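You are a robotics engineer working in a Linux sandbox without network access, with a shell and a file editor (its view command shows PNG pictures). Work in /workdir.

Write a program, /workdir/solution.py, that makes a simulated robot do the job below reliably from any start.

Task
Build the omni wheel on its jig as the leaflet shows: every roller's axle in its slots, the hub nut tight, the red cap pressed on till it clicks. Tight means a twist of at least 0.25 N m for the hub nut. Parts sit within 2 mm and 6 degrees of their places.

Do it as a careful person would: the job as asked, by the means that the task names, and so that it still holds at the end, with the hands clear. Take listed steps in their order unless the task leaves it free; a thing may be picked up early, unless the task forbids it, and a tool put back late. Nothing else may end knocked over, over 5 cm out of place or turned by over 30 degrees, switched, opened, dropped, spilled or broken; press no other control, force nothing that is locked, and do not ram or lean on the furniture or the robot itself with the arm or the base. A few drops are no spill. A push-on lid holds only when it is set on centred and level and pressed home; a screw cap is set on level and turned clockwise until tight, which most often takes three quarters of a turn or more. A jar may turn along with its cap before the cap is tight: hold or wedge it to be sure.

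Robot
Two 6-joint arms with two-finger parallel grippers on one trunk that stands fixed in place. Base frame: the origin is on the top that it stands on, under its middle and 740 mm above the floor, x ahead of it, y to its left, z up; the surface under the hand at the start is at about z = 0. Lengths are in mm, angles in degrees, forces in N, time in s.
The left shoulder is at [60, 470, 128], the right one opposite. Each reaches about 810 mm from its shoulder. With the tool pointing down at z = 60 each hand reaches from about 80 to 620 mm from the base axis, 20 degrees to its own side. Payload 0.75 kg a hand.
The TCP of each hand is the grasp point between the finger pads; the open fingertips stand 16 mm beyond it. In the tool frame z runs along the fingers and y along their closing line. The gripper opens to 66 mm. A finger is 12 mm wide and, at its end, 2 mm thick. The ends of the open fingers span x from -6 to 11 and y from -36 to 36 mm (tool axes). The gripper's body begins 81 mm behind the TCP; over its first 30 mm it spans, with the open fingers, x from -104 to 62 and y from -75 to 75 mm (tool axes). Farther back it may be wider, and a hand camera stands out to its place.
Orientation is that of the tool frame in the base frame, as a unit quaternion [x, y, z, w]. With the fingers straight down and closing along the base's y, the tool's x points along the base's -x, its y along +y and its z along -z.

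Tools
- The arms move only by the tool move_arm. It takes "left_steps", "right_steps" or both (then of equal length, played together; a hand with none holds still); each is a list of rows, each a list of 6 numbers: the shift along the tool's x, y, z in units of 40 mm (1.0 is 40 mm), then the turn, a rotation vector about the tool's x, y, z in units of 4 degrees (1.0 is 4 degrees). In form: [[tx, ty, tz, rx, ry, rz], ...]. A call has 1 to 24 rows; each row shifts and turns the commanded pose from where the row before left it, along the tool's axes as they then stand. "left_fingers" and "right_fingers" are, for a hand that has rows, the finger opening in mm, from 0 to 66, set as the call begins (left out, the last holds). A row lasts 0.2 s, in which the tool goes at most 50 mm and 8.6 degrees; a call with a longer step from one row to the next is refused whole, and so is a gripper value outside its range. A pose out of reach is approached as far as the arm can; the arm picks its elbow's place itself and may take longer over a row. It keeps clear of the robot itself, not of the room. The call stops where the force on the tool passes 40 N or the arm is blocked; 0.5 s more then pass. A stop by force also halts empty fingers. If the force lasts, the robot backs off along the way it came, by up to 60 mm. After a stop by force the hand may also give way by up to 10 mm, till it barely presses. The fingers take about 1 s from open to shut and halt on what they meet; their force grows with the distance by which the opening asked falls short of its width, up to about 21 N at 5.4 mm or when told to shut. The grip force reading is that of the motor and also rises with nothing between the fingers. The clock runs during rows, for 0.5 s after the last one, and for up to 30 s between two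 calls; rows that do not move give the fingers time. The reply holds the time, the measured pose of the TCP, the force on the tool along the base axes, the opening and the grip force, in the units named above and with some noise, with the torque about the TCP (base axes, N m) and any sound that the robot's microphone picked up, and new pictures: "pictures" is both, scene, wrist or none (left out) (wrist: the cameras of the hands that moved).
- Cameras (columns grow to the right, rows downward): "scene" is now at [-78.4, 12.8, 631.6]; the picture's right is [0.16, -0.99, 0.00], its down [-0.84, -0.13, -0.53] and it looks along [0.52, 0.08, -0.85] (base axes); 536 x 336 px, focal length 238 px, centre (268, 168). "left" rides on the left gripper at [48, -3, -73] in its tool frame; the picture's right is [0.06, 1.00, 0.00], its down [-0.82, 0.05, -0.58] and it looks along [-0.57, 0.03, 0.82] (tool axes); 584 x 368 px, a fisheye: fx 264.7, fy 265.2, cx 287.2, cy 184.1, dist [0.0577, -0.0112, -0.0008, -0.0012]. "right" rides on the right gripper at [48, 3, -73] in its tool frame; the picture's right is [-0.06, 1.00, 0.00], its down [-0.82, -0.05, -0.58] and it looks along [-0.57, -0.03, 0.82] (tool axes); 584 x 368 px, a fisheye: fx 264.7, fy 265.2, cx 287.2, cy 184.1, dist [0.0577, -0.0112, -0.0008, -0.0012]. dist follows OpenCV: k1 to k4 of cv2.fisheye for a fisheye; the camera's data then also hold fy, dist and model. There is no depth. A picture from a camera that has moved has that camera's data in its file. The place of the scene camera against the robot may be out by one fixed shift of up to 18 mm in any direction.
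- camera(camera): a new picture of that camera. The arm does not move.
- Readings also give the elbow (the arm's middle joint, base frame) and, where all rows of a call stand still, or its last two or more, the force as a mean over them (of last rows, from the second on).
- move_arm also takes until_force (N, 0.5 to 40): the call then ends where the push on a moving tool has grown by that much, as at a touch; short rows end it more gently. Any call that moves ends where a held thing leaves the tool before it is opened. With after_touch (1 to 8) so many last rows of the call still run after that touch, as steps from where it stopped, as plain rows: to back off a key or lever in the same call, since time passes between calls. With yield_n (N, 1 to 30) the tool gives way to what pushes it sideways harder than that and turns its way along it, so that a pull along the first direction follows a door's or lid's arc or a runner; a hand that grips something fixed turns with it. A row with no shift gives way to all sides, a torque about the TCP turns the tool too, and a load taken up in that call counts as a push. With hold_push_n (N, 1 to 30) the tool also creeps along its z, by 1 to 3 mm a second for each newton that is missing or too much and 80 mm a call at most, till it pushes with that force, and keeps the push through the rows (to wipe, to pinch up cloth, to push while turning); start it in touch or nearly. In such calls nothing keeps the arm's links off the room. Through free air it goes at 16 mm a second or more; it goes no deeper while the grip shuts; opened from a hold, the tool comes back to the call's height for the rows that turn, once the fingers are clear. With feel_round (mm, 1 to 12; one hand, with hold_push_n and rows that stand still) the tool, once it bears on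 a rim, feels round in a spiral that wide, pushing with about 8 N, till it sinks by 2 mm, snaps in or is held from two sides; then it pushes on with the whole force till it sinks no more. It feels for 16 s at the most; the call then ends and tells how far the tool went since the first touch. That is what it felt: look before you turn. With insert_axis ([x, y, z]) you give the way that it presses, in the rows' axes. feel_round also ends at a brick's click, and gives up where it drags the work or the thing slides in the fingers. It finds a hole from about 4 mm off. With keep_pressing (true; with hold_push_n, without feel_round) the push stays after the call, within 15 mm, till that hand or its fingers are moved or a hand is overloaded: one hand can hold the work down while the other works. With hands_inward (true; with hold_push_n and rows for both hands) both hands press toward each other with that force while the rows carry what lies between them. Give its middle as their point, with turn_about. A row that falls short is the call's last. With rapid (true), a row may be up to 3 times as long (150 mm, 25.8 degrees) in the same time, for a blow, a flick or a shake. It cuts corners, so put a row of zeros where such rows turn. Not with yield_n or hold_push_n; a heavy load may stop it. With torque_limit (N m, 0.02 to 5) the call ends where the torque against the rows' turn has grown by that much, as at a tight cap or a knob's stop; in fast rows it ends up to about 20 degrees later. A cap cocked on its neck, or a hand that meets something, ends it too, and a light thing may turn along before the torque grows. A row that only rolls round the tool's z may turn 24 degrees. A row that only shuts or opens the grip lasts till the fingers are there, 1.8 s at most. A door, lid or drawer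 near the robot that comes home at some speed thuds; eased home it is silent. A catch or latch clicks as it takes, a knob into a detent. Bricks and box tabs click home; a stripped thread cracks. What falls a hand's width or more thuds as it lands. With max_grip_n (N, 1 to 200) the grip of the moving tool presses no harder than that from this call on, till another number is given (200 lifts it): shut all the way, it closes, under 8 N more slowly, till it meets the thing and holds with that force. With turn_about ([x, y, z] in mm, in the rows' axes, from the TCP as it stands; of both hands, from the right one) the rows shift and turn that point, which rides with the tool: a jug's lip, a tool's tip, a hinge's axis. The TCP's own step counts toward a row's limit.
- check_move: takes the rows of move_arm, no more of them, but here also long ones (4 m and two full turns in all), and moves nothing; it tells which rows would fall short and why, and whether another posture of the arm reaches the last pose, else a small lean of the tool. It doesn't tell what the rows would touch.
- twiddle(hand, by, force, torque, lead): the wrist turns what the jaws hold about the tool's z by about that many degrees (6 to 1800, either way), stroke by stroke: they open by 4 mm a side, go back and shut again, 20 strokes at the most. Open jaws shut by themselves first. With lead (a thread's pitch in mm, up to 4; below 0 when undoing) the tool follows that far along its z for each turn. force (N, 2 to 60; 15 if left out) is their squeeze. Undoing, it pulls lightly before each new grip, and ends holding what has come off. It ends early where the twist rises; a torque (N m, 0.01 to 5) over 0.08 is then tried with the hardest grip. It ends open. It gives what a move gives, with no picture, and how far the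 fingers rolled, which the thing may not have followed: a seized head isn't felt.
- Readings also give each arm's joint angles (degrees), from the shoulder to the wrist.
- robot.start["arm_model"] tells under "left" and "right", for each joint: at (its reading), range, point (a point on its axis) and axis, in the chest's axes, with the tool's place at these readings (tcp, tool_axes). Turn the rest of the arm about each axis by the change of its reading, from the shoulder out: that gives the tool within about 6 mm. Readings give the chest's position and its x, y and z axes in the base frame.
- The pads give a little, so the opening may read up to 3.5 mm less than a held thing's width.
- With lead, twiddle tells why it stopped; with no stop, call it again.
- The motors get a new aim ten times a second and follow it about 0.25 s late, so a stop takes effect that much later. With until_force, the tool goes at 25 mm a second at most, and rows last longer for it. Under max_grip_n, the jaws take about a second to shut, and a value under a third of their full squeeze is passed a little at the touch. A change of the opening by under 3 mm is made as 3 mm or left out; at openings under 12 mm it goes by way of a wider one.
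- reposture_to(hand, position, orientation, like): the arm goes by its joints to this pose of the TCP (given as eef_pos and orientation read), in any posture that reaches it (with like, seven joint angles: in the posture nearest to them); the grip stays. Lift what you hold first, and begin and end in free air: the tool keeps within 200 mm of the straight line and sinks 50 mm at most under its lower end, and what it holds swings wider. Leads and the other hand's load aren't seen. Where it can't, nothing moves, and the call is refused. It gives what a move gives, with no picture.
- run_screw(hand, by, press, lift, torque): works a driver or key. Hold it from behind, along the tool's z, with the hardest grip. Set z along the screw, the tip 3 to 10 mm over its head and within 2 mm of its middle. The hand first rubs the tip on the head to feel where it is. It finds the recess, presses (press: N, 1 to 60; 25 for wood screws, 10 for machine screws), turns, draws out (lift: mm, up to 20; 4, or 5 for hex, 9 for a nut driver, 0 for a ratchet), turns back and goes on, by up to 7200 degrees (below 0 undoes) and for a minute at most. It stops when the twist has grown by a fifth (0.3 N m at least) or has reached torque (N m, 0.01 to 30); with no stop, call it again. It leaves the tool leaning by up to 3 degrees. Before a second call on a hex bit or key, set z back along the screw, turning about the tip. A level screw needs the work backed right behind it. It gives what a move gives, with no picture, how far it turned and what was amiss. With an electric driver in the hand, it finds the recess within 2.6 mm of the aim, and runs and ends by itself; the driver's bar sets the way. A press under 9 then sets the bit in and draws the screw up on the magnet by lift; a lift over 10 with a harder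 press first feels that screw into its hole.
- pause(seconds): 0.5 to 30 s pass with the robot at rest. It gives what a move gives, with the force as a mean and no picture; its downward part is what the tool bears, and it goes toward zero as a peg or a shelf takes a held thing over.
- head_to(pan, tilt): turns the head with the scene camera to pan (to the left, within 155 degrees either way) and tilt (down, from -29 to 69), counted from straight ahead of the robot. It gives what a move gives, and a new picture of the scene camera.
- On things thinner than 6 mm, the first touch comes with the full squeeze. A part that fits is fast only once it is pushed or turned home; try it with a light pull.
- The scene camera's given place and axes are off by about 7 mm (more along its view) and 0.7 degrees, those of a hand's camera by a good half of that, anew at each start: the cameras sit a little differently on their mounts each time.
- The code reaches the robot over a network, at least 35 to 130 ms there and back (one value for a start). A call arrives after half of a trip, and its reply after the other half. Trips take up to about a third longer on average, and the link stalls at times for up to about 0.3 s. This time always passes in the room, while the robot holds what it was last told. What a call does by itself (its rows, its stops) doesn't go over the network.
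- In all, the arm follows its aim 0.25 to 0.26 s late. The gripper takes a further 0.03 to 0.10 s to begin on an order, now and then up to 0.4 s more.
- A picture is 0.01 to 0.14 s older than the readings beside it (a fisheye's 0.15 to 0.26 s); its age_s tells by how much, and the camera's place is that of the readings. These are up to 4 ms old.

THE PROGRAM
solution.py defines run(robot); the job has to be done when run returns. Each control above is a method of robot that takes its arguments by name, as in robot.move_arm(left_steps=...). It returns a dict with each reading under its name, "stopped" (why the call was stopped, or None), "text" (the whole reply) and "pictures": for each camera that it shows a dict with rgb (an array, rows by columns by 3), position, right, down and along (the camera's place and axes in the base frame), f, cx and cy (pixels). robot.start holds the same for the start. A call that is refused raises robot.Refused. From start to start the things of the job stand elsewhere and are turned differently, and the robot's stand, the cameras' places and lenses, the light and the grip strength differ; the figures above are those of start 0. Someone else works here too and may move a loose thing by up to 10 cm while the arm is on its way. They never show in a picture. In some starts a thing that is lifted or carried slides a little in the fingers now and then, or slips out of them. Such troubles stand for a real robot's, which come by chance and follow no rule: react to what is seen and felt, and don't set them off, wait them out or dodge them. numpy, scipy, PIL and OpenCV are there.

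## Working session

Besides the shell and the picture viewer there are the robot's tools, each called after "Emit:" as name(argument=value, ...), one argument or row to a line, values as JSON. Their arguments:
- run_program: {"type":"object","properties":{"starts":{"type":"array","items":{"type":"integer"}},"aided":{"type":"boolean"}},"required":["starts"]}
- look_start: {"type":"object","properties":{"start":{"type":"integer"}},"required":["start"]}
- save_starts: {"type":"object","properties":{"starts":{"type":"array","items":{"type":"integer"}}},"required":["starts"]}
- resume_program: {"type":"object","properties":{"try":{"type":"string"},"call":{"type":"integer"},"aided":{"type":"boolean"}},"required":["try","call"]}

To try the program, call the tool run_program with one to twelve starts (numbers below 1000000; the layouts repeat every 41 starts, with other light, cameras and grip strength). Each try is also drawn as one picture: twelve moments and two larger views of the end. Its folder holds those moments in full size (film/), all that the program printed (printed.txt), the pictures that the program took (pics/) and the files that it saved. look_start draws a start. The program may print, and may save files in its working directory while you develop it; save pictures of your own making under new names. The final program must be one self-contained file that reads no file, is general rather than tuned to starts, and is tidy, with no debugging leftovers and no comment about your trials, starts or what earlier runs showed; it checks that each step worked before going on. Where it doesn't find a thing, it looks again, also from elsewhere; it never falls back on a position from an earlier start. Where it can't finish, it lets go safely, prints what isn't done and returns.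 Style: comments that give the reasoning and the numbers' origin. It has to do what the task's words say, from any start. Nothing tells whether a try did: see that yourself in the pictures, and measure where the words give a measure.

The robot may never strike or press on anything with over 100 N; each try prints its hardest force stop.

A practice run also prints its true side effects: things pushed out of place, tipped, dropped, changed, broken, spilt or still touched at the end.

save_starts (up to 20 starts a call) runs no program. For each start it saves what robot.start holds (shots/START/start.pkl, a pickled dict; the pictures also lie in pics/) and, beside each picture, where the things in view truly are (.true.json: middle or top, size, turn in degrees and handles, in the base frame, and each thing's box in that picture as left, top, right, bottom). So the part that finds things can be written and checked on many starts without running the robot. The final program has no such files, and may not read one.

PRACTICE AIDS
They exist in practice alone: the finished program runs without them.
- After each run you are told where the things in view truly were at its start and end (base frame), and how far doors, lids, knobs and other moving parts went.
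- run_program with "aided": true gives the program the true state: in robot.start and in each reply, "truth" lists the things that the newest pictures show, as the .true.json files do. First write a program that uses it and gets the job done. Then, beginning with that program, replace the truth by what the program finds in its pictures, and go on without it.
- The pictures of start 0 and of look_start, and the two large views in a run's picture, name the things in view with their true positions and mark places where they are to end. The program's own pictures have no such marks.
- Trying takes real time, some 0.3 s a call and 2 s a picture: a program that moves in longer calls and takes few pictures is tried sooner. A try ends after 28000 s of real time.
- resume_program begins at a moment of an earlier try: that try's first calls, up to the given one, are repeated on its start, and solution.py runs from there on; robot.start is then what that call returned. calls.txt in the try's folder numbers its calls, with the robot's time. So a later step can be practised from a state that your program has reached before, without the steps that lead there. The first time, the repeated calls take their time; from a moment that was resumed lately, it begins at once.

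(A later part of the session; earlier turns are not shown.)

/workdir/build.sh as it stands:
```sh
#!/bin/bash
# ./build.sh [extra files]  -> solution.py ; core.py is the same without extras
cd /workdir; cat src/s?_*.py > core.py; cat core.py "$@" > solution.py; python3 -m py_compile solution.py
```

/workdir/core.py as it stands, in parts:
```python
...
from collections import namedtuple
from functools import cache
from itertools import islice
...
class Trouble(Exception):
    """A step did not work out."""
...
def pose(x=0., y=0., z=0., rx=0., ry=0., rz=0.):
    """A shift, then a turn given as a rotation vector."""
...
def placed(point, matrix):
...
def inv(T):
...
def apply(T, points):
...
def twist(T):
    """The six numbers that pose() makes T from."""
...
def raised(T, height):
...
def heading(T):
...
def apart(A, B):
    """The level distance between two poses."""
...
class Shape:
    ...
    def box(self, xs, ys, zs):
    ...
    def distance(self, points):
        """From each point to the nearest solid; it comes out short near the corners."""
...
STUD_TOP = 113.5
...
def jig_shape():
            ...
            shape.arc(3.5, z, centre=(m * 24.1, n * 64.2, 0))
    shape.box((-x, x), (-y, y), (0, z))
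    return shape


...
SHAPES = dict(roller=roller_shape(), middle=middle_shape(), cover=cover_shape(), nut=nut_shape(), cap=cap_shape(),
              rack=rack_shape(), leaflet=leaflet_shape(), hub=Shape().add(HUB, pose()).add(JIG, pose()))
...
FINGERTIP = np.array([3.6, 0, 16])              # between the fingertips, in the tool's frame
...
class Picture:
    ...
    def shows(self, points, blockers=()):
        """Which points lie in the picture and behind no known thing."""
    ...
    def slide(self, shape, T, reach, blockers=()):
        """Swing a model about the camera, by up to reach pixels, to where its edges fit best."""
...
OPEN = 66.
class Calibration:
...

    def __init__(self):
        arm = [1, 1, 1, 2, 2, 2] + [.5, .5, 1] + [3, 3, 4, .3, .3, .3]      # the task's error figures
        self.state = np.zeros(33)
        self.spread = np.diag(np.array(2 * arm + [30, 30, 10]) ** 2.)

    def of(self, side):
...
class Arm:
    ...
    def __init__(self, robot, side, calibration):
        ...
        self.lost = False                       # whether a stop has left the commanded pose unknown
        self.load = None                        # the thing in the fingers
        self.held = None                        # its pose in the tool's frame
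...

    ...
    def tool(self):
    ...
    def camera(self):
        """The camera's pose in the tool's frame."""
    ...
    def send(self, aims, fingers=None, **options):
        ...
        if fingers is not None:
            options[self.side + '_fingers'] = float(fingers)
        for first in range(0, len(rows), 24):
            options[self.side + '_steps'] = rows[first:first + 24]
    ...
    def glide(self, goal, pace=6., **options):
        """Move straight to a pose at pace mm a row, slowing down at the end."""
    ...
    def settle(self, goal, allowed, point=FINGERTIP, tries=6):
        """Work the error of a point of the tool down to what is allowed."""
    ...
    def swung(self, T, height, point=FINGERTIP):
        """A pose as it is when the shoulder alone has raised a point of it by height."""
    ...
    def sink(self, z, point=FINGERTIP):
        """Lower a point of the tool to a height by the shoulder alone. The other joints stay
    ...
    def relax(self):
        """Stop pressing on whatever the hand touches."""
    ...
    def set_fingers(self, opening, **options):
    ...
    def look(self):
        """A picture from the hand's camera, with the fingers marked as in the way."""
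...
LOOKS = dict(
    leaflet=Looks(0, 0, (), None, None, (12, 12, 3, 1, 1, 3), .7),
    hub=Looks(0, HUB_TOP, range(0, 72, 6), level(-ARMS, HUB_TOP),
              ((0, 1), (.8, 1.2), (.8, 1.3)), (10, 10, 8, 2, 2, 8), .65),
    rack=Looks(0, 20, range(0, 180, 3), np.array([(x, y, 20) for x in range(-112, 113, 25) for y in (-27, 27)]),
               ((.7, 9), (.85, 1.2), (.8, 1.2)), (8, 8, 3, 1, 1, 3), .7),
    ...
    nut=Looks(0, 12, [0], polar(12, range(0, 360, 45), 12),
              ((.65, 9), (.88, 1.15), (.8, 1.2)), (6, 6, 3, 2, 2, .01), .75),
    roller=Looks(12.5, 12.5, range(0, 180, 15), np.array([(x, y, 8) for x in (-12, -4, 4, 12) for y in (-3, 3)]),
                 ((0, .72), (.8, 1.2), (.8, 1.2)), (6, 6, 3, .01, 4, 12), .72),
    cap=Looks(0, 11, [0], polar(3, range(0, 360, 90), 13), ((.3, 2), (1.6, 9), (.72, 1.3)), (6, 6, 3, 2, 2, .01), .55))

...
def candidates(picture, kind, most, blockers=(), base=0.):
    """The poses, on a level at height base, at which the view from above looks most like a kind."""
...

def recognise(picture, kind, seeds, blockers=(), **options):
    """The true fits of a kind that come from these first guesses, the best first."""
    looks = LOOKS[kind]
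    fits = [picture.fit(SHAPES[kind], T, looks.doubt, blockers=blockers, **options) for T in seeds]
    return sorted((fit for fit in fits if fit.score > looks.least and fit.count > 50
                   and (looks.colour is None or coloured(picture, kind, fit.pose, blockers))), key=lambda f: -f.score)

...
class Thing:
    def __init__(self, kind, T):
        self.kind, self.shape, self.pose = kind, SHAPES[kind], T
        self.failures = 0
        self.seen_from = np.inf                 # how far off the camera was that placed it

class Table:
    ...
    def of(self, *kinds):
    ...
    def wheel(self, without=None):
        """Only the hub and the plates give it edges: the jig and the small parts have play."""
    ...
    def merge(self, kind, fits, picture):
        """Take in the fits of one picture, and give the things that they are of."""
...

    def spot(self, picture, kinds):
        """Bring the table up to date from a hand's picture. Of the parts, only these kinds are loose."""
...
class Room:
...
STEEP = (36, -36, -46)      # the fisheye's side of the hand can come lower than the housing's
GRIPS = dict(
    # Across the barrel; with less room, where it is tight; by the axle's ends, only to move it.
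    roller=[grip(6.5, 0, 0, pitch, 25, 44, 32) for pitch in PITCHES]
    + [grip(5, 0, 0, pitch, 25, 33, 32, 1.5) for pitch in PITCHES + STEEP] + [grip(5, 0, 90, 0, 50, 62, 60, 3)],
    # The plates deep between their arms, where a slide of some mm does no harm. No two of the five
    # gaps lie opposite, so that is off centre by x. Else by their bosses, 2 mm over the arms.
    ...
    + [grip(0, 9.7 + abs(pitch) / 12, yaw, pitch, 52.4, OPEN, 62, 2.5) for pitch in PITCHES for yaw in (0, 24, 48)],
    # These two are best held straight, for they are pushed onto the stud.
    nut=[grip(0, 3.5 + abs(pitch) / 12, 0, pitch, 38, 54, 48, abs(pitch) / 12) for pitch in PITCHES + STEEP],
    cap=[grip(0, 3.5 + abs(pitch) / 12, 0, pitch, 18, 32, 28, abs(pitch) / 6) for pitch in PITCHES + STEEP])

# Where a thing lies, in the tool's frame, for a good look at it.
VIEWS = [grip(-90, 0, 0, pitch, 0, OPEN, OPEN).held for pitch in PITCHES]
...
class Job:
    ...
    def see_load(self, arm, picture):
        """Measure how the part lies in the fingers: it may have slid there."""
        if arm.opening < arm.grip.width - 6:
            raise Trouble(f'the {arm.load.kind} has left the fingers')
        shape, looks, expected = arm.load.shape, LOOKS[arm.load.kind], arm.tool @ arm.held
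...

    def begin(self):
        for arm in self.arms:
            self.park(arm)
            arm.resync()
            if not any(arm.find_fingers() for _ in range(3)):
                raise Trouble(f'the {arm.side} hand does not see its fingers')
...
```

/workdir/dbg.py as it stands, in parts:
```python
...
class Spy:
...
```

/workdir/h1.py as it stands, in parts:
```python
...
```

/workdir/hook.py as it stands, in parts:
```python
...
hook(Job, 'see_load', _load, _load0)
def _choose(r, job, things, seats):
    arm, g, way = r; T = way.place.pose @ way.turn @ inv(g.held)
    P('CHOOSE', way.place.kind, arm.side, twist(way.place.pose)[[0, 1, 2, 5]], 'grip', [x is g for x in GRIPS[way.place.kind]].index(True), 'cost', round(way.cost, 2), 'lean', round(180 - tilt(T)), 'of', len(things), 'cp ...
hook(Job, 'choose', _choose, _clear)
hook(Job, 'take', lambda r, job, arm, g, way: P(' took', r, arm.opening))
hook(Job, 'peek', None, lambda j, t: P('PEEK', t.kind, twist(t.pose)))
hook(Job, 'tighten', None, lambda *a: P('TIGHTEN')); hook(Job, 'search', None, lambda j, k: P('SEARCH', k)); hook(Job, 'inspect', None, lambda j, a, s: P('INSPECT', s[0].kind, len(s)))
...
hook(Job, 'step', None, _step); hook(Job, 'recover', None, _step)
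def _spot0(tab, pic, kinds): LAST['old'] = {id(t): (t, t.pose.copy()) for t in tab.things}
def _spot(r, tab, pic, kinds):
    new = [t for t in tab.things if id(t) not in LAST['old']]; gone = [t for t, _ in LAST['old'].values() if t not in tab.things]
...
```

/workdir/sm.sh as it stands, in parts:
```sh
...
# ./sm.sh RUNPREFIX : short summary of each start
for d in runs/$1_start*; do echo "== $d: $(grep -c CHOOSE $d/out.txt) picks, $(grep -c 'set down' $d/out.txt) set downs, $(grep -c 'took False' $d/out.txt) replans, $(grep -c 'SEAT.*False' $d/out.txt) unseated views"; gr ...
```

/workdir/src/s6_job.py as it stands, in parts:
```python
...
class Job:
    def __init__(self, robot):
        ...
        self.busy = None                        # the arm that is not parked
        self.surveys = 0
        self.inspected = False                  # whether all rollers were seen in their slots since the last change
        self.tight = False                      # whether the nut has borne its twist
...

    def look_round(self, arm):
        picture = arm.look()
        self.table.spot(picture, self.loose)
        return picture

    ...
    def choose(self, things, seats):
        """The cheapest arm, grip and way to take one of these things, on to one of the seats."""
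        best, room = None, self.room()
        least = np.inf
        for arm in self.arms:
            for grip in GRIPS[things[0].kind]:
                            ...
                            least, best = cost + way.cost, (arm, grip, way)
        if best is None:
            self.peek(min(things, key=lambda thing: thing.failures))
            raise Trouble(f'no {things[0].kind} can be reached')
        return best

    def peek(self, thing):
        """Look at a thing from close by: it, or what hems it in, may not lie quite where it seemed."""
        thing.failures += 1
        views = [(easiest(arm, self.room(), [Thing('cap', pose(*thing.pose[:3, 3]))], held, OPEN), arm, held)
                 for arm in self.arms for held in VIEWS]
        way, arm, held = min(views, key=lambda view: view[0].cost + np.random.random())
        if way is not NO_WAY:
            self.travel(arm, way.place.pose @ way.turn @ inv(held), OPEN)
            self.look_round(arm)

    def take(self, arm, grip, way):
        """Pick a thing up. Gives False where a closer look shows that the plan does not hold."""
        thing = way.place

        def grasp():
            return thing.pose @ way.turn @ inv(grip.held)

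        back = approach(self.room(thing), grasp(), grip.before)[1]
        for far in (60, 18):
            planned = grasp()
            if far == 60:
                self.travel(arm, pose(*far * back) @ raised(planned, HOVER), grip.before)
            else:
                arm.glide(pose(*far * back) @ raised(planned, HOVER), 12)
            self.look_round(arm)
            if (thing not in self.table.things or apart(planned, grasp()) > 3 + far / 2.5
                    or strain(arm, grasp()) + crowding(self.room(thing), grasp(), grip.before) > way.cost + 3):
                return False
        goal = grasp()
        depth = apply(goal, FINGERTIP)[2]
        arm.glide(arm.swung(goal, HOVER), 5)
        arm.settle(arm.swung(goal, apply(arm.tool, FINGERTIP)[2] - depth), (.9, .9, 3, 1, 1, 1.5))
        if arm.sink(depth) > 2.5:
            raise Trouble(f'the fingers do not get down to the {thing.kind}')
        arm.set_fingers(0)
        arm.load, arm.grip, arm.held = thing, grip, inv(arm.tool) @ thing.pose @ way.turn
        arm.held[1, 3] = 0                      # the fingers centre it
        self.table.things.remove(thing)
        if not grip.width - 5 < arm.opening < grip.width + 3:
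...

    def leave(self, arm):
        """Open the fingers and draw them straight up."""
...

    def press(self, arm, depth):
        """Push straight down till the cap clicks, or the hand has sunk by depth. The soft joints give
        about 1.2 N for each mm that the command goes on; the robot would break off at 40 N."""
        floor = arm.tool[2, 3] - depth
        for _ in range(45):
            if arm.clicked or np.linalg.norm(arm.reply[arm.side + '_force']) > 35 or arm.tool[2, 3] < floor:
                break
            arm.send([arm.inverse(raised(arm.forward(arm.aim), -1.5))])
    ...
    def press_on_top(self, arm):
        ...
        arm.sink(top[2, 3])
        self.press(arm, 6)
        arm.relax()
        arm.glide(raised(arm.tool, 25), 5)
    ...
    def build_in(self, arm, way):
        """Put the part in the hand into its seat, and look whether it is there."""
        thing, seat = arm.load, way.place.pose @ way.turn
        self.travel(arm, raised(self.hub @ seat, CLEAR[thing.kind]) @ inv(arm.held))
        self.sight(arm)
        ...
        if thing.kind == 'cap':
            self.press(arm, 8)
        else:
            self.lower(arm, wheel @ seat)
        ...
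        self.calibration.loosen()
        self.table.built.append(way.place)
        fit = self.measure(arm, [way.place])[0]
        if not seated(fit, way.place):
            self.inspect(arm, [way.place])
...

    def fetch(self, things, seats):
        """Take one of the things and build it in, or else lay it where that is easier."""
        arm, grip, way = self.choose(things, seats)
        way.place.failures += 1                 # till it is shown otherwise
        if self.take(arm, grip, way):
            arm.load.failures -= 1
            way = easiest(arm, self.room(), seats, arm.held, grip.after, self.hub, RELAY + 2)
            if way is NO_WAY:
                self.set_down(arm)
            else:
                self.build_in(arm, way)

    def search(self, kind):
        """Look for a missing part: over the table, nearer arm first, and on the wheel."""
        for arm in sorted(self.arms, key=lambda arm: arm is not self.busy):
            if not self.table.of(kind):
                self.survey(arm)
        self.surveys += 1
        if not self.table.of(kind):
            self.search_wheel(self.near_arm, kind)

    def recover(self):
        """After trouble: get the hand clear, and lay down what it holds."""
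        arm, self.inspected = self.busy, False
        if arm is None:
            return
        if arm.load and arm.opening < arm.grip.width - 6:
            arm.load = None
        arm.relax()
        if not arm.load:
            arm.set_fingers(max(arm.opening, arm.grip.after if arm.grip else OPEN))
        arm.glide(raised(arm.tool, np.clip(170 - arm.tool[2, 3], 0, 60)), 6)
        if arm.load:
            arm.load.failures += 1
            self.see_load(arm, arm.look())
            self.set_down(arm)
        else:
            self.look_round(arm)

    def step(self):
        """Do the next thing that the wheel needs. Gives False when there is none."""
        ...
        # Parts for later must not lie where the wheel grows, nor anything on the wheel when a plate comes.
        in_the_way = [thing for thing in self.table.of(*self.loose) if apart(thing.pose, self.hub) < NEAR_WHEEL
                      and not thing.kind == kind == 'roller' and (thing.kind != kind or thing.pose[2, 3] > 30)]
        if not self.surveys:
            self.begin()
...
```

```bash
cd /workdir && cat > ed.py <<'EOF'
def sub(path, old, new, count=1):
    s = open(path).read()
    assert old in s, (path, old)
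    open(path, 'w').write(s.replace(old, new, count))
def between(path, start, end, new):
    s = open(path).read()
    a = s.index(start); b = s.index(end, a)
    open(path, 'w').write(s[:a] + new + s[b:])
S0, S1, S2, S3, S4, S5, S6 = ['src/' + n + '.py' for n in 's0_head s1_shapes s2_fit s3_arm s4_see s5_plan s6_job'.split()]
EOF
python3 - <<'EOF'
from ed import *
between(S5, "    # The plates deep between", "    # These two are best held", '''    # The plates deep between their arms, where a slide of some mm does no harm; no two of the five
    # gaps lie opposite, so that is off centre. Else by their bosses, 2 mm over the arms.
    middle=[grip(0, 14 + abs(pitch) / 24, yaw, pitch, 43.2, 56, 52, x=6.5 - abs(pitch) / 16) for yaw, pitch in IN_GAPS]
    + [grip(0, 29.3 + abs(pitch) / 12, yaw, pitch, 39.4, 58, 52, 2.5) for pitch in PITCHES for yaw in (0, 24, 48)],
    cover=[grip(0, 2.5 + abs(pitch) / 12, yaw, pitch, 52.4, OPEN, 61, x=4.7) for yaw, pitch in IN_GAPS]
    + [grip(0, 9.7 + abs(pitch) / 12, yaw, pitch, 52.4, OPEN, 62, 2.5) for pitch in PITCHES for yaw in (0, 24, 48)],
''')
sub(S5, "GRIPS = dict(\n", "IN_GAPS = ((0, 0), (0, 12), (0, 24), (180, -12), (180, -24))    # yaws and pitches at which a tapered finger fits\nGRIPS = dict(\n")
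sub(S5, "nut=[grip(0, 3.5 + abs", "nut=[grip(0, 2.8 + abs")
sub(S5, "cap=[grip(0, 3.5 + abs", "cap=[grip(0, 2.8 + abs")
sub(S5, "# Where a thing lies, in the tool's frame, for a good look at it.", '''# The fingertips pass over the rack's 20 mm walls, and still meet a roller's flank.
SHOVES = [grip(-5.5, 0, 0, pitch, 24, 62, 62) for pitch in PITCHES]

# Where a thing lies, in the tool's frame, for a good look at it.''')

# ---- D, E: false and missed things
sub(S4, "((.65, 9), (.88, 1.15), (.8, 1.2)), (6, 6, 3, 2, 2, .01), .75)", "((.65, 9), (.88, 1.15), (.8, 1.2)), (6, 6, 3, 2, 2, .01), .7)")
sub(S4, "(1.6, 9), (.72, 1.3))", "(1.6, 9), (.8, 1.3))")
sub(S4, '''def recognise(picture, kind, seeds, blockers=(), **options):
    """The true fits of a kind that come from these first guesses, the best first."""
    looks = LOOKS[kind]
    fits = [picture.fit(SHAPES[kind], T, looks.doubt, blockers=blockers, **options) for T in seeds]
    return sorted((fit for fit in fits if fit.score > looks.least and fit.count > 50
''', '''def recognise(picture, kind, seeds, blockers=(), credit=0., **options):
    """The true fits of a kind that come from these first guesses, the best first."""
    looks = LOOKS[kind]
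    fits = [picture.fit(SHAPES[kind], T, looks.doubt, blockers=blockers, **options) for T in seeds]
    return sorted((fit for fit in fits if fit.score > looks.least - credit and fit.count > 50
''')
sub(S4, '''        self.failures = 0
''', '''        self.failures = 0                       # tries to take it
        self.misses = 0                         # pictures in a row that should have shown it
''')
between(S4, "    def spot(self", "\n\n\n", '''    def buried(self, kind, T, blockers):
        """Whether a thing at T would be inside something else. Only the wheel's place is sure."""
        skin = apply(inv(self.calibration.hub) @ T, SHAPES[kind].skin)
        return (self.wheel().distance(skin).min() < -4
                or any(shape.distance(apply(inv(at) @ T, LOOKS[kind].face)).min() < 0 for shape, at, _ in blockers))

    def spot(self, picture, kinds, sought=None):
        """Bring the table up to date from a hand's picture, which may be meant to show one thing.
        Of the parts, only these kinds are loose."""
        for kind in ('leaflet', 'rack', 'middle', 'cover', 'nut', 'roller', 'cap'):     # the large hide the small
            looks, blockers, fits = LOOKS[kind], self.blockers(kind), []
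            for thing in self.of(kind):         # where a thing is known to be, a poorer fit will do
                T = thing.pose
                T = T if T[2, 3] > 30 else pose(*T[:2, 3], looks.rest, rz=heading(T))
                seeds = [T, picture.slide(thing.shape, T, 12, blockers)]
                fits += recognise(picture, kind, seeds, blockers, credit=.1 * (kind in kinds), prior=T)
            if kind in kinds:
                seeds = candidates(picture, kind, 16 if kind == 'roller' else 3, blockers)
                # A thing that is half hidden, or at the picture's rim, shows too little to be placed.
                fits += [fit for fit in recognise(picture, kind, seeds, blockers)
                         if np.sqrt(fit.spread[:2, :2].trace()) < 5 and not self.buried(kind, fit.pose, blockers)
                         and picture.shows(apply(fit.pose, looks.face), blockers).mean() > .65]
            seen = self.merge(kind, sorted(fits, key=lambda fit: -fit.score), picture)
            for thing in self.of(kind) if kind in kinds else ():
                in_view = thing is sought or (apart(thing.pose, picture.camera) < picture.camera[2, 3]
                                              and picture.shows(apply(thing.pose, looks.face), blockers).all())
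                thing.misses = 0 if thing in seen else thing.misses + in_view
                if thing.misses > 1 or self.buried(kind, thing.pose, blockers):
                    self.things.remove(thing)''')
sub(S1, "    shape.box((-x, x), (-y, y), (0, z))\n", "    shape.box((-x, x), (-y, y), (-10, z))       # on into the table: nothing lies under it\n")

# ---- job
sub(S6, '''    def look_round(self, arm):
        picture = arm.look()
        self.table.spot(picture, self.loose)
''', '''    def look_round(self, arm, sought=None):
        picture = arm.look()
        self.table.spot(picture, self.loose, sought)
''')
sub(S6, '''        self.surveys = 0
''', '''        self.aimed = None                       # the seat that its load is on the way to
        self.surveys = 0
''')
between(S6, "        if best is None:\n", "    def leave(self", '''        return best

    def peek(self, thing):
        """Look at a thing from close by: it, or what hems it in, may not lie quite where it seemed."""
        first = thing.failures % len(VIEWS)     # each time from another slant
        for held in VIEWS[first:] + VIEWS[:first]:
            way, arm = min(((easiest(arm, self.room(), [Thing('cap', pose(*thing.pose[:3, 3]))], held, OPEN), arm)
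                            for arm in self.arms), key=lambda view: view[0].cost)
            if way is not NO_WAY:
                self.travel(arm, way.place.pose @ way.turn @ inv(held), OPEN)
                return self.look_round(arm, thing)

    def shove(self, thing):
        """Roll a roller clear of what it lies against, by shutting the fingers on it off centre."""
        room = self.room(thing)
        shift = max((pose(y=y) for y in (9, -9, 14, -14)), key=lambda T: room.gap(thing.shape, raised(thing.pose @ T, 5), 15))
        spot = Thing(thing.kind, thing.pose @ shift)
        way, arm, grip = min(((easiest(arm, room, [spot], grip.held, grip.before), arm, grip)
                              for arm in self.arms for grip in SHOVES), key=lambda option: option[0].cost)
        if way is NO_WAY:
            return self.peek(thing)
        if self.reach(arm, grip, Way(way.cost, thing, shift @ way.turn)) is not None:
            arm.set_fingers(grip.width)
            arm.set_fingers(grip.after)
            thing.pose = thing.pose @ shift
            arm.glide(raised(arm.tool, 40), 6)
            self.look_round(arm, thing)

    def reach(self, arm, grip, way):
        """Bring the open fingers round a thing, and give the direction that they came from; or None
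        where a closer look shows that the plan does not hold."""
        thing = way.place

        def grasp():
            return thing.pose @ way.turn @ inv(grip.held)

        back, thing.misses = approach(self.room(thing), grasp(), grip.before)[1], 0
        for far in (60, 18):
            planned = grasp()
            if far == 60:
                self.travel(arm, pose(*far * back) @ raised(planned, HOVER), grip.before)
            else:
                arm.glide(pose(*far * back) @ raised(planned, HOVER), 12)
            self.look_round(arm, thing)
            if (thing not in self.table.things or apart(planned, grasp()) > 3 + far / 2.5
                    or strain(arm, grasp()) + crowding(self.room(thing), grasp(), grip.before) > way.cost + 3):
                return None
        goal = grasp()
        depth = apply(goal, FINGERTIP)[2]
        arm.glide(arm.swung(goal, HOVER), 5)
        arm.settle(arm.swung(goal, apply(arm.tool, FINGERTIP)[2] - depth), (.9, .9, 3, 1, 1, 1.5))
        if arm.sink(depth) > 2.5:
            raise Trouble(f'the fingers do not get down to the {thing.kind}')
        return back

    def take(self, arm, grip, way):
        """Pick a thing up; gives whether it was where it was thought to be."""
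        thing, back = way.place, self.reach(arm, grip, way)
        if back is None:
            return False
        arm.set_fingers(0)
        arm.load, arm.grip, arm.held = thing, grip, inv(arm.tool) @ thing.pose @ way.turn
        arm.held[1, 3] = 0                      # the fingers centre it
        self.table.things.remove(thing)
        if not grip.width - 5 < arm.opening < grip.width + 3:
            raise Trouble(f'the fingers have not got the {thing.kind}')
        self.lift_off(arm)
        arm.glide(pose(*32 * back) @ raised(arm.tool, HOVER), 8)
        self.see_load(arm, arm.look())
        return True

    def lift_off(self, arm):
        """A load that is on the post or the stud has to come straight up, till it is clear of them."""
        load = arm.tool @ arm.held
        if apart(load, self.hub) < 12 and load[2, 3] < STUD_TOP + 5:
            arm.glide(raised(arm.tool, STUD_TOP + 8 - load[2, 3]), 3)

''')
sub(S6, '''        """The cheapest arm, grip and way to take one of these things, on to one of the seats."""
        best, room = None, self.room()
        least = np.inf
''', '''        """The cheapest arm, grip and way to take one of these things, on to one of the seats, if any."""
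        best, least, room = None, np.inf, self.room()
''')
between(S6, "    def fetch(self", "    def step(self", '''    def fetch(self, things, seats):
        """Take one of the things and build it in, or else lay it where that is easier."""
        choice = self.choose(things, seats)
        if choice is None:
            thing = min(things, key=lambda thing: thing.failures)
            thing.failures += 1
            (self.shove if thing.kind == 'roller' and thing.failures % 2 == 0 else self.peek)(thing)
            raise Trouble(f'no {thing.kind} could be reached')
        arm, grip, way = choice
        way.place.failures += 1                 # till it is shown otherwise
        if self.take(arm, grip, way):
            arm.load.failures -= 1
            way = easiest(arm, self.room(), seats, arm.held, grip.after, self.hub, RELAY + 2)
            if way is NO_WAY:
                self.set_down(arm)
            else:
                self.build_in(arm, way)

    def search(self, kind):
        """Look for a missing part: over the table, nearer arm first, and on the wheel."""
        for arm in sorted(self.arms, key=lambda arm: arm is not self.busy):
            if not self.table.of(kind):
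                self.survey(arm)
        self.surveys += 1
        if not self.table.of(kind):
            self.search_wheel(self.near_arm, kind)
        if not self.table.of(kind):
            raise Trouble(f'no {kind} is to be seen')

    def recover(self):
        """After trouble: get the hand clear, and lay down what it holds."""
        arm, seat, self.aimed, self.inspected = self.busy, self.aimed, None, False
        if arm is None:
            return
        if arm.load and not arm.grip.width - 5 < arm.opening < arm.grip.width + 3:
            arm.load = None
        arm.relax()
        if arm.load:
            self.lift_off(arm)
        else:
            arm.set_fingers(min(arm.opening + 10, OPEN) if arm.opening > 10 else arm.opening)
        arm.glide(raised(arm.tool, np.clip(170 - arm.tool[2, 3], 0, 60)), 6)
        if arm.load:
            arm.load.failures += 1
            try:
                self.see_load(arm, arm.look())
            finally:                            # even if it does not show, it is set down
                self.set_down(arm)
        elif seat and apart(arm.tool, self.hub @ seat.pose) < 50:
            self.table.built.append(seat)       # it may well have fallen into its seat
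            self.inspect(arm, [seat])
        else:
            self.look_round(arm)

''')
sub(S6, '''        thing, seat = arm.load, way.place.pose @ way.turn
''', '''        thing, seat, self.aimed = arm.load, way.place.pose @ way.turn, way.place
''')
sub(S6, '''        self.table.built.append(way.place)
        fit = self''', '''        self.table.built.append(way.place)
        self.aimed = None
        fit = self''')
sub(S6, '''            self.press(arm, 8)
''', '''            self.press(arm, NUT_SEAT + 12.5)    # should the fingers slide on it, they stop over the nut
''')
sub(S6, '''    def press(self, arm, depth):
        """Push straight down till the cap clicks, or the hand has sunk by depth. The soft joints give
        about 1.2 N for each mm that the command goes on; the robot would break off at 40 N."""
        floor = arm.tool[2, 3] - depth
        for _ in range(45):
            if arm.clicked or np.linalg.norm(arm.reply[arm.side + '_force']) > 35 or arm.tool[2, 3] < floor:
''', '''    def press(self, arm, floor):
        """Push straight down till the cap clicks, or the fingertips are at floor. The soft joints give
        about 1.2 N for each mm that the command goes on; the robot would break off at 40 N."""
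        for _ in range(45):
            force = np.linalg.norm(arm.reply[arm.side + '_force'])
            if arm.clicked or force > 35 or apply(arm.tool, FINGERTIP)[2] < floor:
''')
sub(S6, "        self.press(arm, 6)\n", "        self.press(arm, CAP_SEAT + 9.5)\n")
sub(S6, '''        in_the_way = [thing for thing in self.table.of(*self.loose) if apart(thing.pose, self.hub) < NEAR_WHEEL
                      and not''', '''        in_the_way = [thing for thing in self.table.of(*self.loose)
                      if apart(thing.pose, self.hub) < NEAR_WHEEL and thing.failures < 4
                      and not''')
EOF
grep -n "def press_on_top" -A14 src/s6_job.py; grep -n "pressed" -B3 runs/025_start10/out.txt runs/025_start4/out.txt | cut -c1-200
```

```text
360:    def press_on_top(self, arm):
361-        """Where the cap slid in the grip before it clicked: press on it with the shut fingertips."""
362-        arm.clicked = False
363-        top = self.hub @ pose(z=CAP_SEAT + 15.5)
364-        goal = pose(*top[:3, 3], rz=heading(arm.tool @ pose(ry=180))) @ pose(ry=180) @ pose(*-FINGERTIP)
365-        arm.glide(arm.swung(goal, 6), 5, fingers=0)
366-        arm.settle(arm.swung(goal, 6), (.7, .7, 2, 1, 1, 30))
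367-        arm.sink(top[2, 3])
368-        self.press(arm, CAP_SEAT + 9.5)
369-        arm.relax()
370-        arm.glide(raised(arm.tool, 25), 5)
371-        arm.set_fingers(OPEN)
372-
373-    def build_in(self, arm, way):
374-        """Put the part in the hand into its seat, and look whether it is there."""
runs/025_start10/out.txt-337-[712 1074s]    wheel l 0.71 465 [ 0.36 -0.5   0.14 -0.11  0.02 -0.13] yaw 178.1 
runs/025_start10/out.txt-338-[718 1082s]    settle 6 [ 0.67  0.45 -3.36] [-0.83  0.07  0.08]
runs/025_start10/out.txt-339-[720 1085s]    sink left -2.2 [0.0, 0.3, -1.7]
runs/025_start10/out.txt:340:[755 1114s]    pressed False [-3.0, 3.1, 36.8] ([301.0, -1.0, 114.0], 30.0, 2)
--
runs/025_start10/out.txt-344-[761 1121s]   SEAT cap True 0.82 149 [-0.04  0.09  1.65  0.55  0.5  -0.  ] ([300.0, 0.0, 114.0], 31.0, 0)
runs/025_start10/out.txt-345-[762 1124s]    settle 0 [0.56 0.35 1.62] [-0.28 -0.01  0.04]
runs/025_start10/out.txt-346-[763 1126s]    sink left 0.6 [0.0, -1.7, -0.6]
runs/025_start10/out.txt:347:[785 1144s]    pressed True [0.5, -1.6, 22.6] ([300.0, 0.0, 113.0], 31.0, 2)
--
runs/025_start4/out.txt-315-[617 905s]    wheel l 0.8 531 [ 0.09  0.04 -0.09  0.01  0.01  0.02] yaw 177.5 
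runs/025_start4/out.txt-316-[618 907s]    settle 1 [0.22 0.37 0.19] [ 0.25 -0.09  0.08]
runs/025_start4/out.txt-317-[620 910s]    sink left 0.0 [0.1, 1.1, -2.8]
runs/025_start4/out.txt:318:[637 923s]    pressed True [-1.4, 3.2, 18.4] ([300.0, 50.0, 113.0], 104.0, 1)
```

```bash
cd /workdir && python3 - <<'EOF'
from ed import *
between(S6, "        if arm.load and not arm.grip.width - 5", "        elif seat and apart", '''        if arm.opening < 8:                     # narrower than any grip
            arm.load = None
        arm.relax()
        if arm.load:
            self.lift_off(arm)
        elif arm.squeezing:
            arm.set_fingers(min(arm.opening + 12, OPEN))
        arm.glide(raised(arm.tool, np.clip(170 - arm.tool[2, 3], 0, 60)), 6)
        if arm.load:
            arm.load.failures += 1
            with suppress(Trouble):             # one that does not show is set down as it was last seen
                self.see_load(arm, arm.look())
            self.set_down(arm)
''')
sub(S6, "        if arm.opening < arm.grip.width - 6:\n", "        if arm.opening < 8:\n")
sub(S6, '''        arm.load, arm.grip, arm.held = thing, grip, inv(arm.tool) @ thing.pose @ way.turn
        arm.held[1, 3] = 0                      # the fingers centre it
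        self.table.things.remove(thing)
        if not grip.width - 5 < arm.opening < grip.width + 3:
            raise Trouble(f'the fingers have not got the {thing.kind}')
''', '''        self.table.things.remove(thing)
        if not grip.width - 5 < arm.opening < grip.width + 3:
            raise Trouble(f'the fingers have not got the {thing.kind}')
        arm.load, arm.grip, arm.held = thing, grip, inv(arm.tool) @ thing.pose @ way.turn
        arm.held[1, 3] = 0                      # the fingers centre it
''')
sub(S0, "from functools", "from contextlib import suppress\nfrom functools")
sub(S3, '''            options[self.side + '_fingers'] = float(fingers)
''', '''            options[self.side + '_fingers'], self.squeezing = float(fingers), fingers < 8
''')
sub(S3, '''        self.load = None                        # the thing''', '''        self.squeezing = False                  # whether the fingers are told to shut
        self.load = None                        # the thing''')
sub('hook.py', "def _choose(r, job, things, seats):\n", "def _choose(r, job, things, seats):\n    if r is None: return P('NO CHOICE', [twist(t.pose) for t in things])\n")
sub('hook.py', "def _spot0(tab, pic, kinds)", "def _spot0(tab, pic, kinds, *a)")
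sub('hook.py', "def _spot(r, tab, pic, kinds)", "def _spot(r, tab, pic, kinds, *a)")
sub('hook.py', "hook(Job, 'peek'", "hook(Job, 'shove', lambda r, j, t: P(' shoved', twist(t.pose)), lambda j, t: P('SHOVE', twist(t.pose)))\nhook(Job, 'peek'")
EOF
sed -i 's/SAY|END|Trace/SHOVE|SAY|END|Trace/' sm.sh; ./build.sh dbg.py hook.py; cat h5.py | head -40
```

```text
exec(open('h1.py').read())
def replay(run,jobf=None):
    jobs=sorted(glob.glob(run+'/job*.pkl'),key=lambda f:int(f.split('job')[-1][:-4])); job=job_of(jobf or jobs[-1]); out=[]
    LOGS=pickle.load(open(run+'/log.pkl','rb'))
    for f in sorted(glob.glob(run+'/pics/*.png')):
        side=f.split('_')[-1][:-4]
        if side not in SIDES: continue
        d=loadp(f); a=job.arms[SIDES.index(side)]; p=Picture(d); q=a.inverse(p.given@inv(a.mount)); T=a.tool_at(q); p.camera=T@a.camera; p.tool=T; p.name=f.split('/')[-1]; p.side=side; out.append(p)
    return job,out
if __name__=='__main__':
    job,P=replay('runs/022_start1')
    S=Shape(6)
    for r,z in((55,0),(55,100),(22,100),(22,200),(22,300)): S.arc(r,z)
    good=[p for p in P if p.shows(np.array([[0,0,50.],[50,0,0],[0,0,100]])).all()]
    good.sort(key=lambda p:np.hypot(*p.camera[:2,3])); print([(p.name,p.camera[:3,3].round()) for p in good])
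    cv2.imwrite('v/a.png',np.vstack([np.hstack([draw(p,[(S,pose())],1.3,.55) for p in good[i:i+2]]) for i in (0,2,4)]))
```

```bash
cd /workdir && python3 - <<'EOF'
from ed import *
sub(S3, '''    def __init__(self):
        arm = [1, 1, 1''', '''    def __init__(self):
        self.forget()

    def forget(self):
        arm = [1, 1, 1''')
sub(S6, '''    def begin(self):
''', '''    def begin(self):
        """Calibrate both arms, and find what stands on the table."""
        self.calibration.forget()
        self.table.things.clear()
''')
EOF
./build.sh dbg.py hook.py
```

```text
(no output)
```

Emit:
run_program(
  starts=[18,2,3],
  aided=true,
)

```text
start 18: the program ran to its end; ended at 1034 s after 667 calls; force stops 0; side effects: none; picture: runs/026_start18/film.png
truly, at the start (base frame, mm): rubber roller middle [115.0, 26.0, 12.0], turned 94.0 degrees; rubber roller middle [422.0, 190.0, 12.0], turned -168.0 degrees; rubber roller middle [193.0, 40.0, 12.0], turned -92.0 degrees; rubber roller middle [191.0, 171.0, 12.0], turned -31.0 degrees; rubber roller middle [426.0, 60.0, 12.0], turned 24.0 degrees; rubber roller middle [267.0, -180.0, 12.0], turned -94.0 degrees; rubber roller middle [162.0, -41.0, 12.0], turned -167.0 degrees; rubber roller middle [259.0, -18.0, 12.0], turned -155.0 degrees; rubber roller middle [141.0, -133.0, 12.0], turned -51.0 degrees; rubber roller middle [323.0, -193.0, 12.0], turned 145.0 degrees; middle plate middle [382.0, 546.0, 18.0], turned 153.0 degrees; cover plate middle [261.0, -320.0, 9.0], turned -113.0 degrees; hub nut middle [433.0, -230.0, 6.0], turned 176.0 degrees; thread cap middle [364.0, 96.0, 7.0], turned -165.0 degrees; hub plate middle [298.0, 100.0, 66.0], turned -90.0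 degrees; roller rack middle [340.0, -70.0, 10.0], turned -90.0 degrees
truly, at the end (base frame, mm): rubber roller middle [343.0, 127.0, 71.0], turned 124.0 degrees; rubber roller middle [257.0, 73.0, 44.0], turned 124.0 degrees; rubber roller middle [351.0, 97.0, 44.0], turned -92.0 degrees; rubber roller middle [318.0, 148.0, 44.0], turned -20.0 degrees; rubber roller middle [313.0, 51.0, 44.0], turned 15.0 degrees; rubber roller middle [281.0, 52.0, 71.0], turned -21.0 degrees; rubber roller middle [287.0, 149.0, 71.0], turned -165.0 degrees; rubber roller middle [260.0, 132.0, 44.0], turned -129.0 degrees; rubber roller middle [249.0, 102.0, 71.0], turned -93.0 degrees; rubber roller middle [339.0, 68.0, 71.0], turned -128.0 degrees; middle plate middle [300.0, 100.0, 65.0], turned 51.0 degrees; cover plate middle [301.0, 102.0, 83.0], turned -21.0 degrees; hub nut middle [300.0, 100.0, 98.0], turned 149.0 degrees; thread cap middle [300.0, 100.0, 113.0], turned -168.0 degrees; roller rack middle [340.0, 270.0, 10.0], turned -90.0 degrees; hub plate middle [298.0, 100.0, 66.0], turned -93.0 degrees

start 2: the program ran to its end; ended at 930 s after 633 calls; force stops 0; side effects: none; picture: runs/026_start2/film.png
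truly, at the start (base frame, mm): rubber roller middle [94.0, 86.0, 12.0], turned -177.0 degrees; rubber roller middle [128.0, 26.0, 12.0], turned 1.0 degrees; rubber roller middle [366.0, 378.0, 12.0], turned -12.0 degrees; rubber roller middle [432.0, 187.0, 12.0], turned 0.0 degrees; rubber roller middle [280.0, 360.0, 12.0], turned 147.0 degrees; rubber roller middle [421.0, 120.0, 12.0], turned -18.0 degrees; rubber roller middle [370.0, -12.0, 12.0], turned -124.0 degrees; rubber roller middle [201.0, 140.0, 12.0], turned -82.0 degrees; rubber roller middle [495.0, -175.0, 12.0], turned -5.0 degrees; rubber roller middle [433.0, 48.0, 12.0], turned 120.0 degrees; middle plate middle [241.0, 519.0, 18.0], turned 122.0 degrees; cover plate middle [332.0, -246.0, 9.0], turned 37.0 degrees; hub nut middle [575.0, -188.0, 6.0], turned 122.0 degrees; thread cap middle [181.0, 263.0, 7.0], turned -50.0 degrees; hub plate middle [298.0, 100.0, 66.0], turned -90.0 degrees; roller rack middle [340.0, 270.0, 10.0], turned -90.0 degrees
truly, at the end (base frame, mm): rubber roller middle [340.0, 68.0, 71.0], turned -129.0 degrees; rubber roller middle [287.0, 149.0, 71.0], turned 16.0 degrees; rubber roller middle [342.0, 128.0, 71.0], turned -57.0 degrees; rubber roller middle [314.0, 51.0, 44.0], turned 15.0 degrees; rubber roller middle [249.0, 103.0, 71.0], turned 87.0 degrees; rubber roller middle [317.0, 148.0, 44.0], turned -21.0 degrees; rubber roller middle [261.0, 132.0, 44.0], turned -129.0 degrees; rubber roller middle [258.0, 72.0, 44.0], turned -57.0 degrees; rubber roller middle [282.0, 52.0, 71.0], turned -21.0 degrees; rubber roller middle [351.0, 98.0, 44.0], turned 87.0 degrees; middle plate middle [300.0, 100.0, 65.0], turned 51.0 degrees; cover plate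 middle [298.0, 98.0, 83.0], turned 123.0 degrees; hub nut middle [300.0, 100.0, 98.0], turned 120.0 degrees; thread cap middle [300.0, 100.0, 113.0], turned -53.0 degrees; roller rack middle [340.0, 270.0, 10.0], turned -90.0 degrees; hub plate middle [298.0, 100.0, 66.0], turned -93.0 degrees

start 3: the program ran to its end; ended at 1121 s after 774 calls; force stops 0; side effects: none; picture: runs/026_start3/film.png
truly, at the start (base frame, mm): rubber roller middle [131.0, -4.0, 12.0], turned -180.0 degrees; rubber roller middle [192.0, 55.0, 12.0], turned 144.0 degrees; rubber roller middle [472.0, 238.0, 12.0], turned 60.0 degrees; rubber roller middle [331.0, 225.0, 12.0], turned 0.0 degrees; rubber roller middle [121.0, 122.0, 12.0], turned 98.0 degrees; rubber roller middle [366.0, -144.0, 12.0], turned 62.0 degrees; rubber roller middle [275.0, -227.0, 16.0], turned 32.0 degrees; rubber roller middle [368.0, -235.0, 12.0], turned -140.0 degrees; rubber roller middle [390.0, -416.0, 12.0], turned 132.0 degrees; rubber roller middle [367.0, 12.0, 12.0], turned -53.0 degrees; middle plate middle [174.0, 305.0, 18.0], turned -75.0 degrees; cover plate middle [237.0, -474.0, 9.0], turned 120.0 degrees; hub nut middle [139.0, -81.0, 6.0], turned -14.0 degrees; thread cap middle [406.0, 241.0, 7.0], turned -9.0 degrees; roller rack middle [290.0, 120.0, 10.0], turned -90.0 degrees; hub plate middle [248.0, -50.0, 66.0], turned -90.0 degrees
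truly, at the end (base frame, mm): rubber roller middle [208.0, -20.0, 44.0], turned -126.0 degrees; rubber roller middle [301.0, -50.0, 44.0], turned 90.0 degrees; rubber roller middle [199.0, -49.0, 71.0], turned -90.0 degrees; rubber roller middle [235.0, -1.0, 71.0], turned 18.0 degrees; rubber roller middle [265.0, -1.0, 44.0], turned 162.0 degrees; rubber roller middle [266.0, -98.0, 44.0], turned 18.0 degrees; rubber roller middle [291.0, -20.0, 71.0], turned -54.0 degrees; rubber roller middle [291.0, -80.0, 71.0], turned -126.0 degrees; rubber roller middle [234.0, -98.0, 71.0], turned 162.0 degrees; rubber roller middle [209.0, -80.0, 44.0], turned -54.0 degrees; middle plate middle [250.0, -50.0, 65.0], turned -162.0 degrees; cover plate middle [251.0, -52.0, 83.0], turned -162.0 degrees; hub nut middle [250.0, -50.0, 98.0], turned -95.0 degrees; thread cap middle [250.0, -50.0, 113.0], turned -33.0 degrees; roller rack middle [196.0, -262.0, 10.0], turned -70.0 degrees; roller rack middle [290.0, 120.0, 10.0], turned -90.0 degrees
```

```bash
cd /workdir; ./sm.sh 026; grep -E "CHOOSE (middle|cover)" -A22 runs/026_start18/out.txt | grep -E "CHOOSE|held|took|lowered|SEAT" | cut -c1-190
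```

```text
== runs/026_start18: 15 picks, 1 set downs, 0 replans, 2 unseated views
[661 1022s]    pressed True [-4.3, 2.4, 23.4] ([300.0, 99.0, 113.0], -168.0, 1)
[667 1034s] SAY The wheel is built.
[667 1034s] END cpu 61
== runs/026_start2: 14 picks, 0 set downs, 0 replans, 3 unseated views
[627 916s]    pressed True [-2.5, 1.7, 15.8] ([300.0, 100.0, 113.0], -54.0, 1)
[633 930s] SAY The wheel is built.
[633 930s] END cpu 60
== runs/026_start3: 17 picks, 2 set downs, 1 replans, 2 unseated views
[738 1068s]    pressed False [-2.4, 3.5, 36.4] ([252.0, -56.0, 115.0], -57.0, 4)
[768 1107s]    pressed True [-1.3, -2.3, 23.5] ([250.0, -50.0, 113.0], -33.0, 0)
[774 1121s] SAY The wheel is built.
[774 1121s] END cpu 69
[213 376s] CHOOSE middle left [379.74 547.3   -0.19  62.29] grip 0 cost 0.06 lean 0 of 1 cpu 0.0
[227 399s]    held 42.5 0.86 558 [ 0.11  0.02  0.31  0.07 -0.12  0.25] 
[227 399s]  took True 42.5
[230 408s]    held 42.5 0.87 559 [-0.04  0.01  0.04  0.01  0.05  0.01] 
[232 411s]    held 42.5 0.86 558 [ 0.01 -0.01 -0.03 -0.02 -0.03 -0.  ] 
[241 424s]    lowered [ 0.74 -0.12  0.75  0.27  0.07 -0.13] [1.3, -1.9, 4.1]
[245 430s]   SEAT middle True 0.88 652 [-0.23  0.15  0.79 -0.06  0.05 -0.03] ([300.0, 100.0, 65.0], 53.0, 0)
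[245 430s] CHOOSE roller left [157.06 -44.49  14.44  10.84] grip 0 cost 0.21 lean 2 of 5 cpu 1.2
[258 452s]    held 22.8 0.9 112 [ 0.01 -0.04  0.1  -0.   -0.79  0.07] 
[258 452s]  took True 22.8
[261 459s]    held 22.8 0.84 112 [ 0.    0.01  0.02  0.    0.11 -0.1 ] 
[408 696s] CHOOSE cover right [ 254.22 -320.06    0.61   12.52] grip 4 cost 1.03 lean 24 of 1 cpu 0.1
[421 718s]    held 51.5 0.88 299 [-0.13  0.14  0.26 -0.1   0.16 -0.06] 
[421 718s]  took True 51.5
[424 726s]    held 51.5 0.84 300 [ 0.05  0.02 -0.04  0.02 -0.04 -0.01] 
[426 729s]    held 51.5 0.87 295 [-0.01  0.    0.06  0.03  0.07 -0.02] 
[434 740s]    lowered [-0.13  0.08  0.21 -0.23  0.26  0.11] [1.3, 1.8, 10.0]
[438 745s]   SEAT cover True 0.94 346 [-0.08 -0.    0.84  0.07  0.06  0.07] ([301.0, 102.0, 83.0], -18.0, 0)
[438 745s] CHOOSE nut right [ 432.07 -234.19   -0.86   -0.  ] grip 4 cost 1.08 lean 24 of 1 cpu 0.1
[449 764s]    held 36.5 0.83 117 [ 1.77 -0.12 -0.69 -0.09  1.63  0.  ] 
[449 764s]  took True 36.5
[451 769s]    held 36.5 0.75 118 [ 0.12  0.01 -0.19 -0.03  0.18  0.  ] 
```

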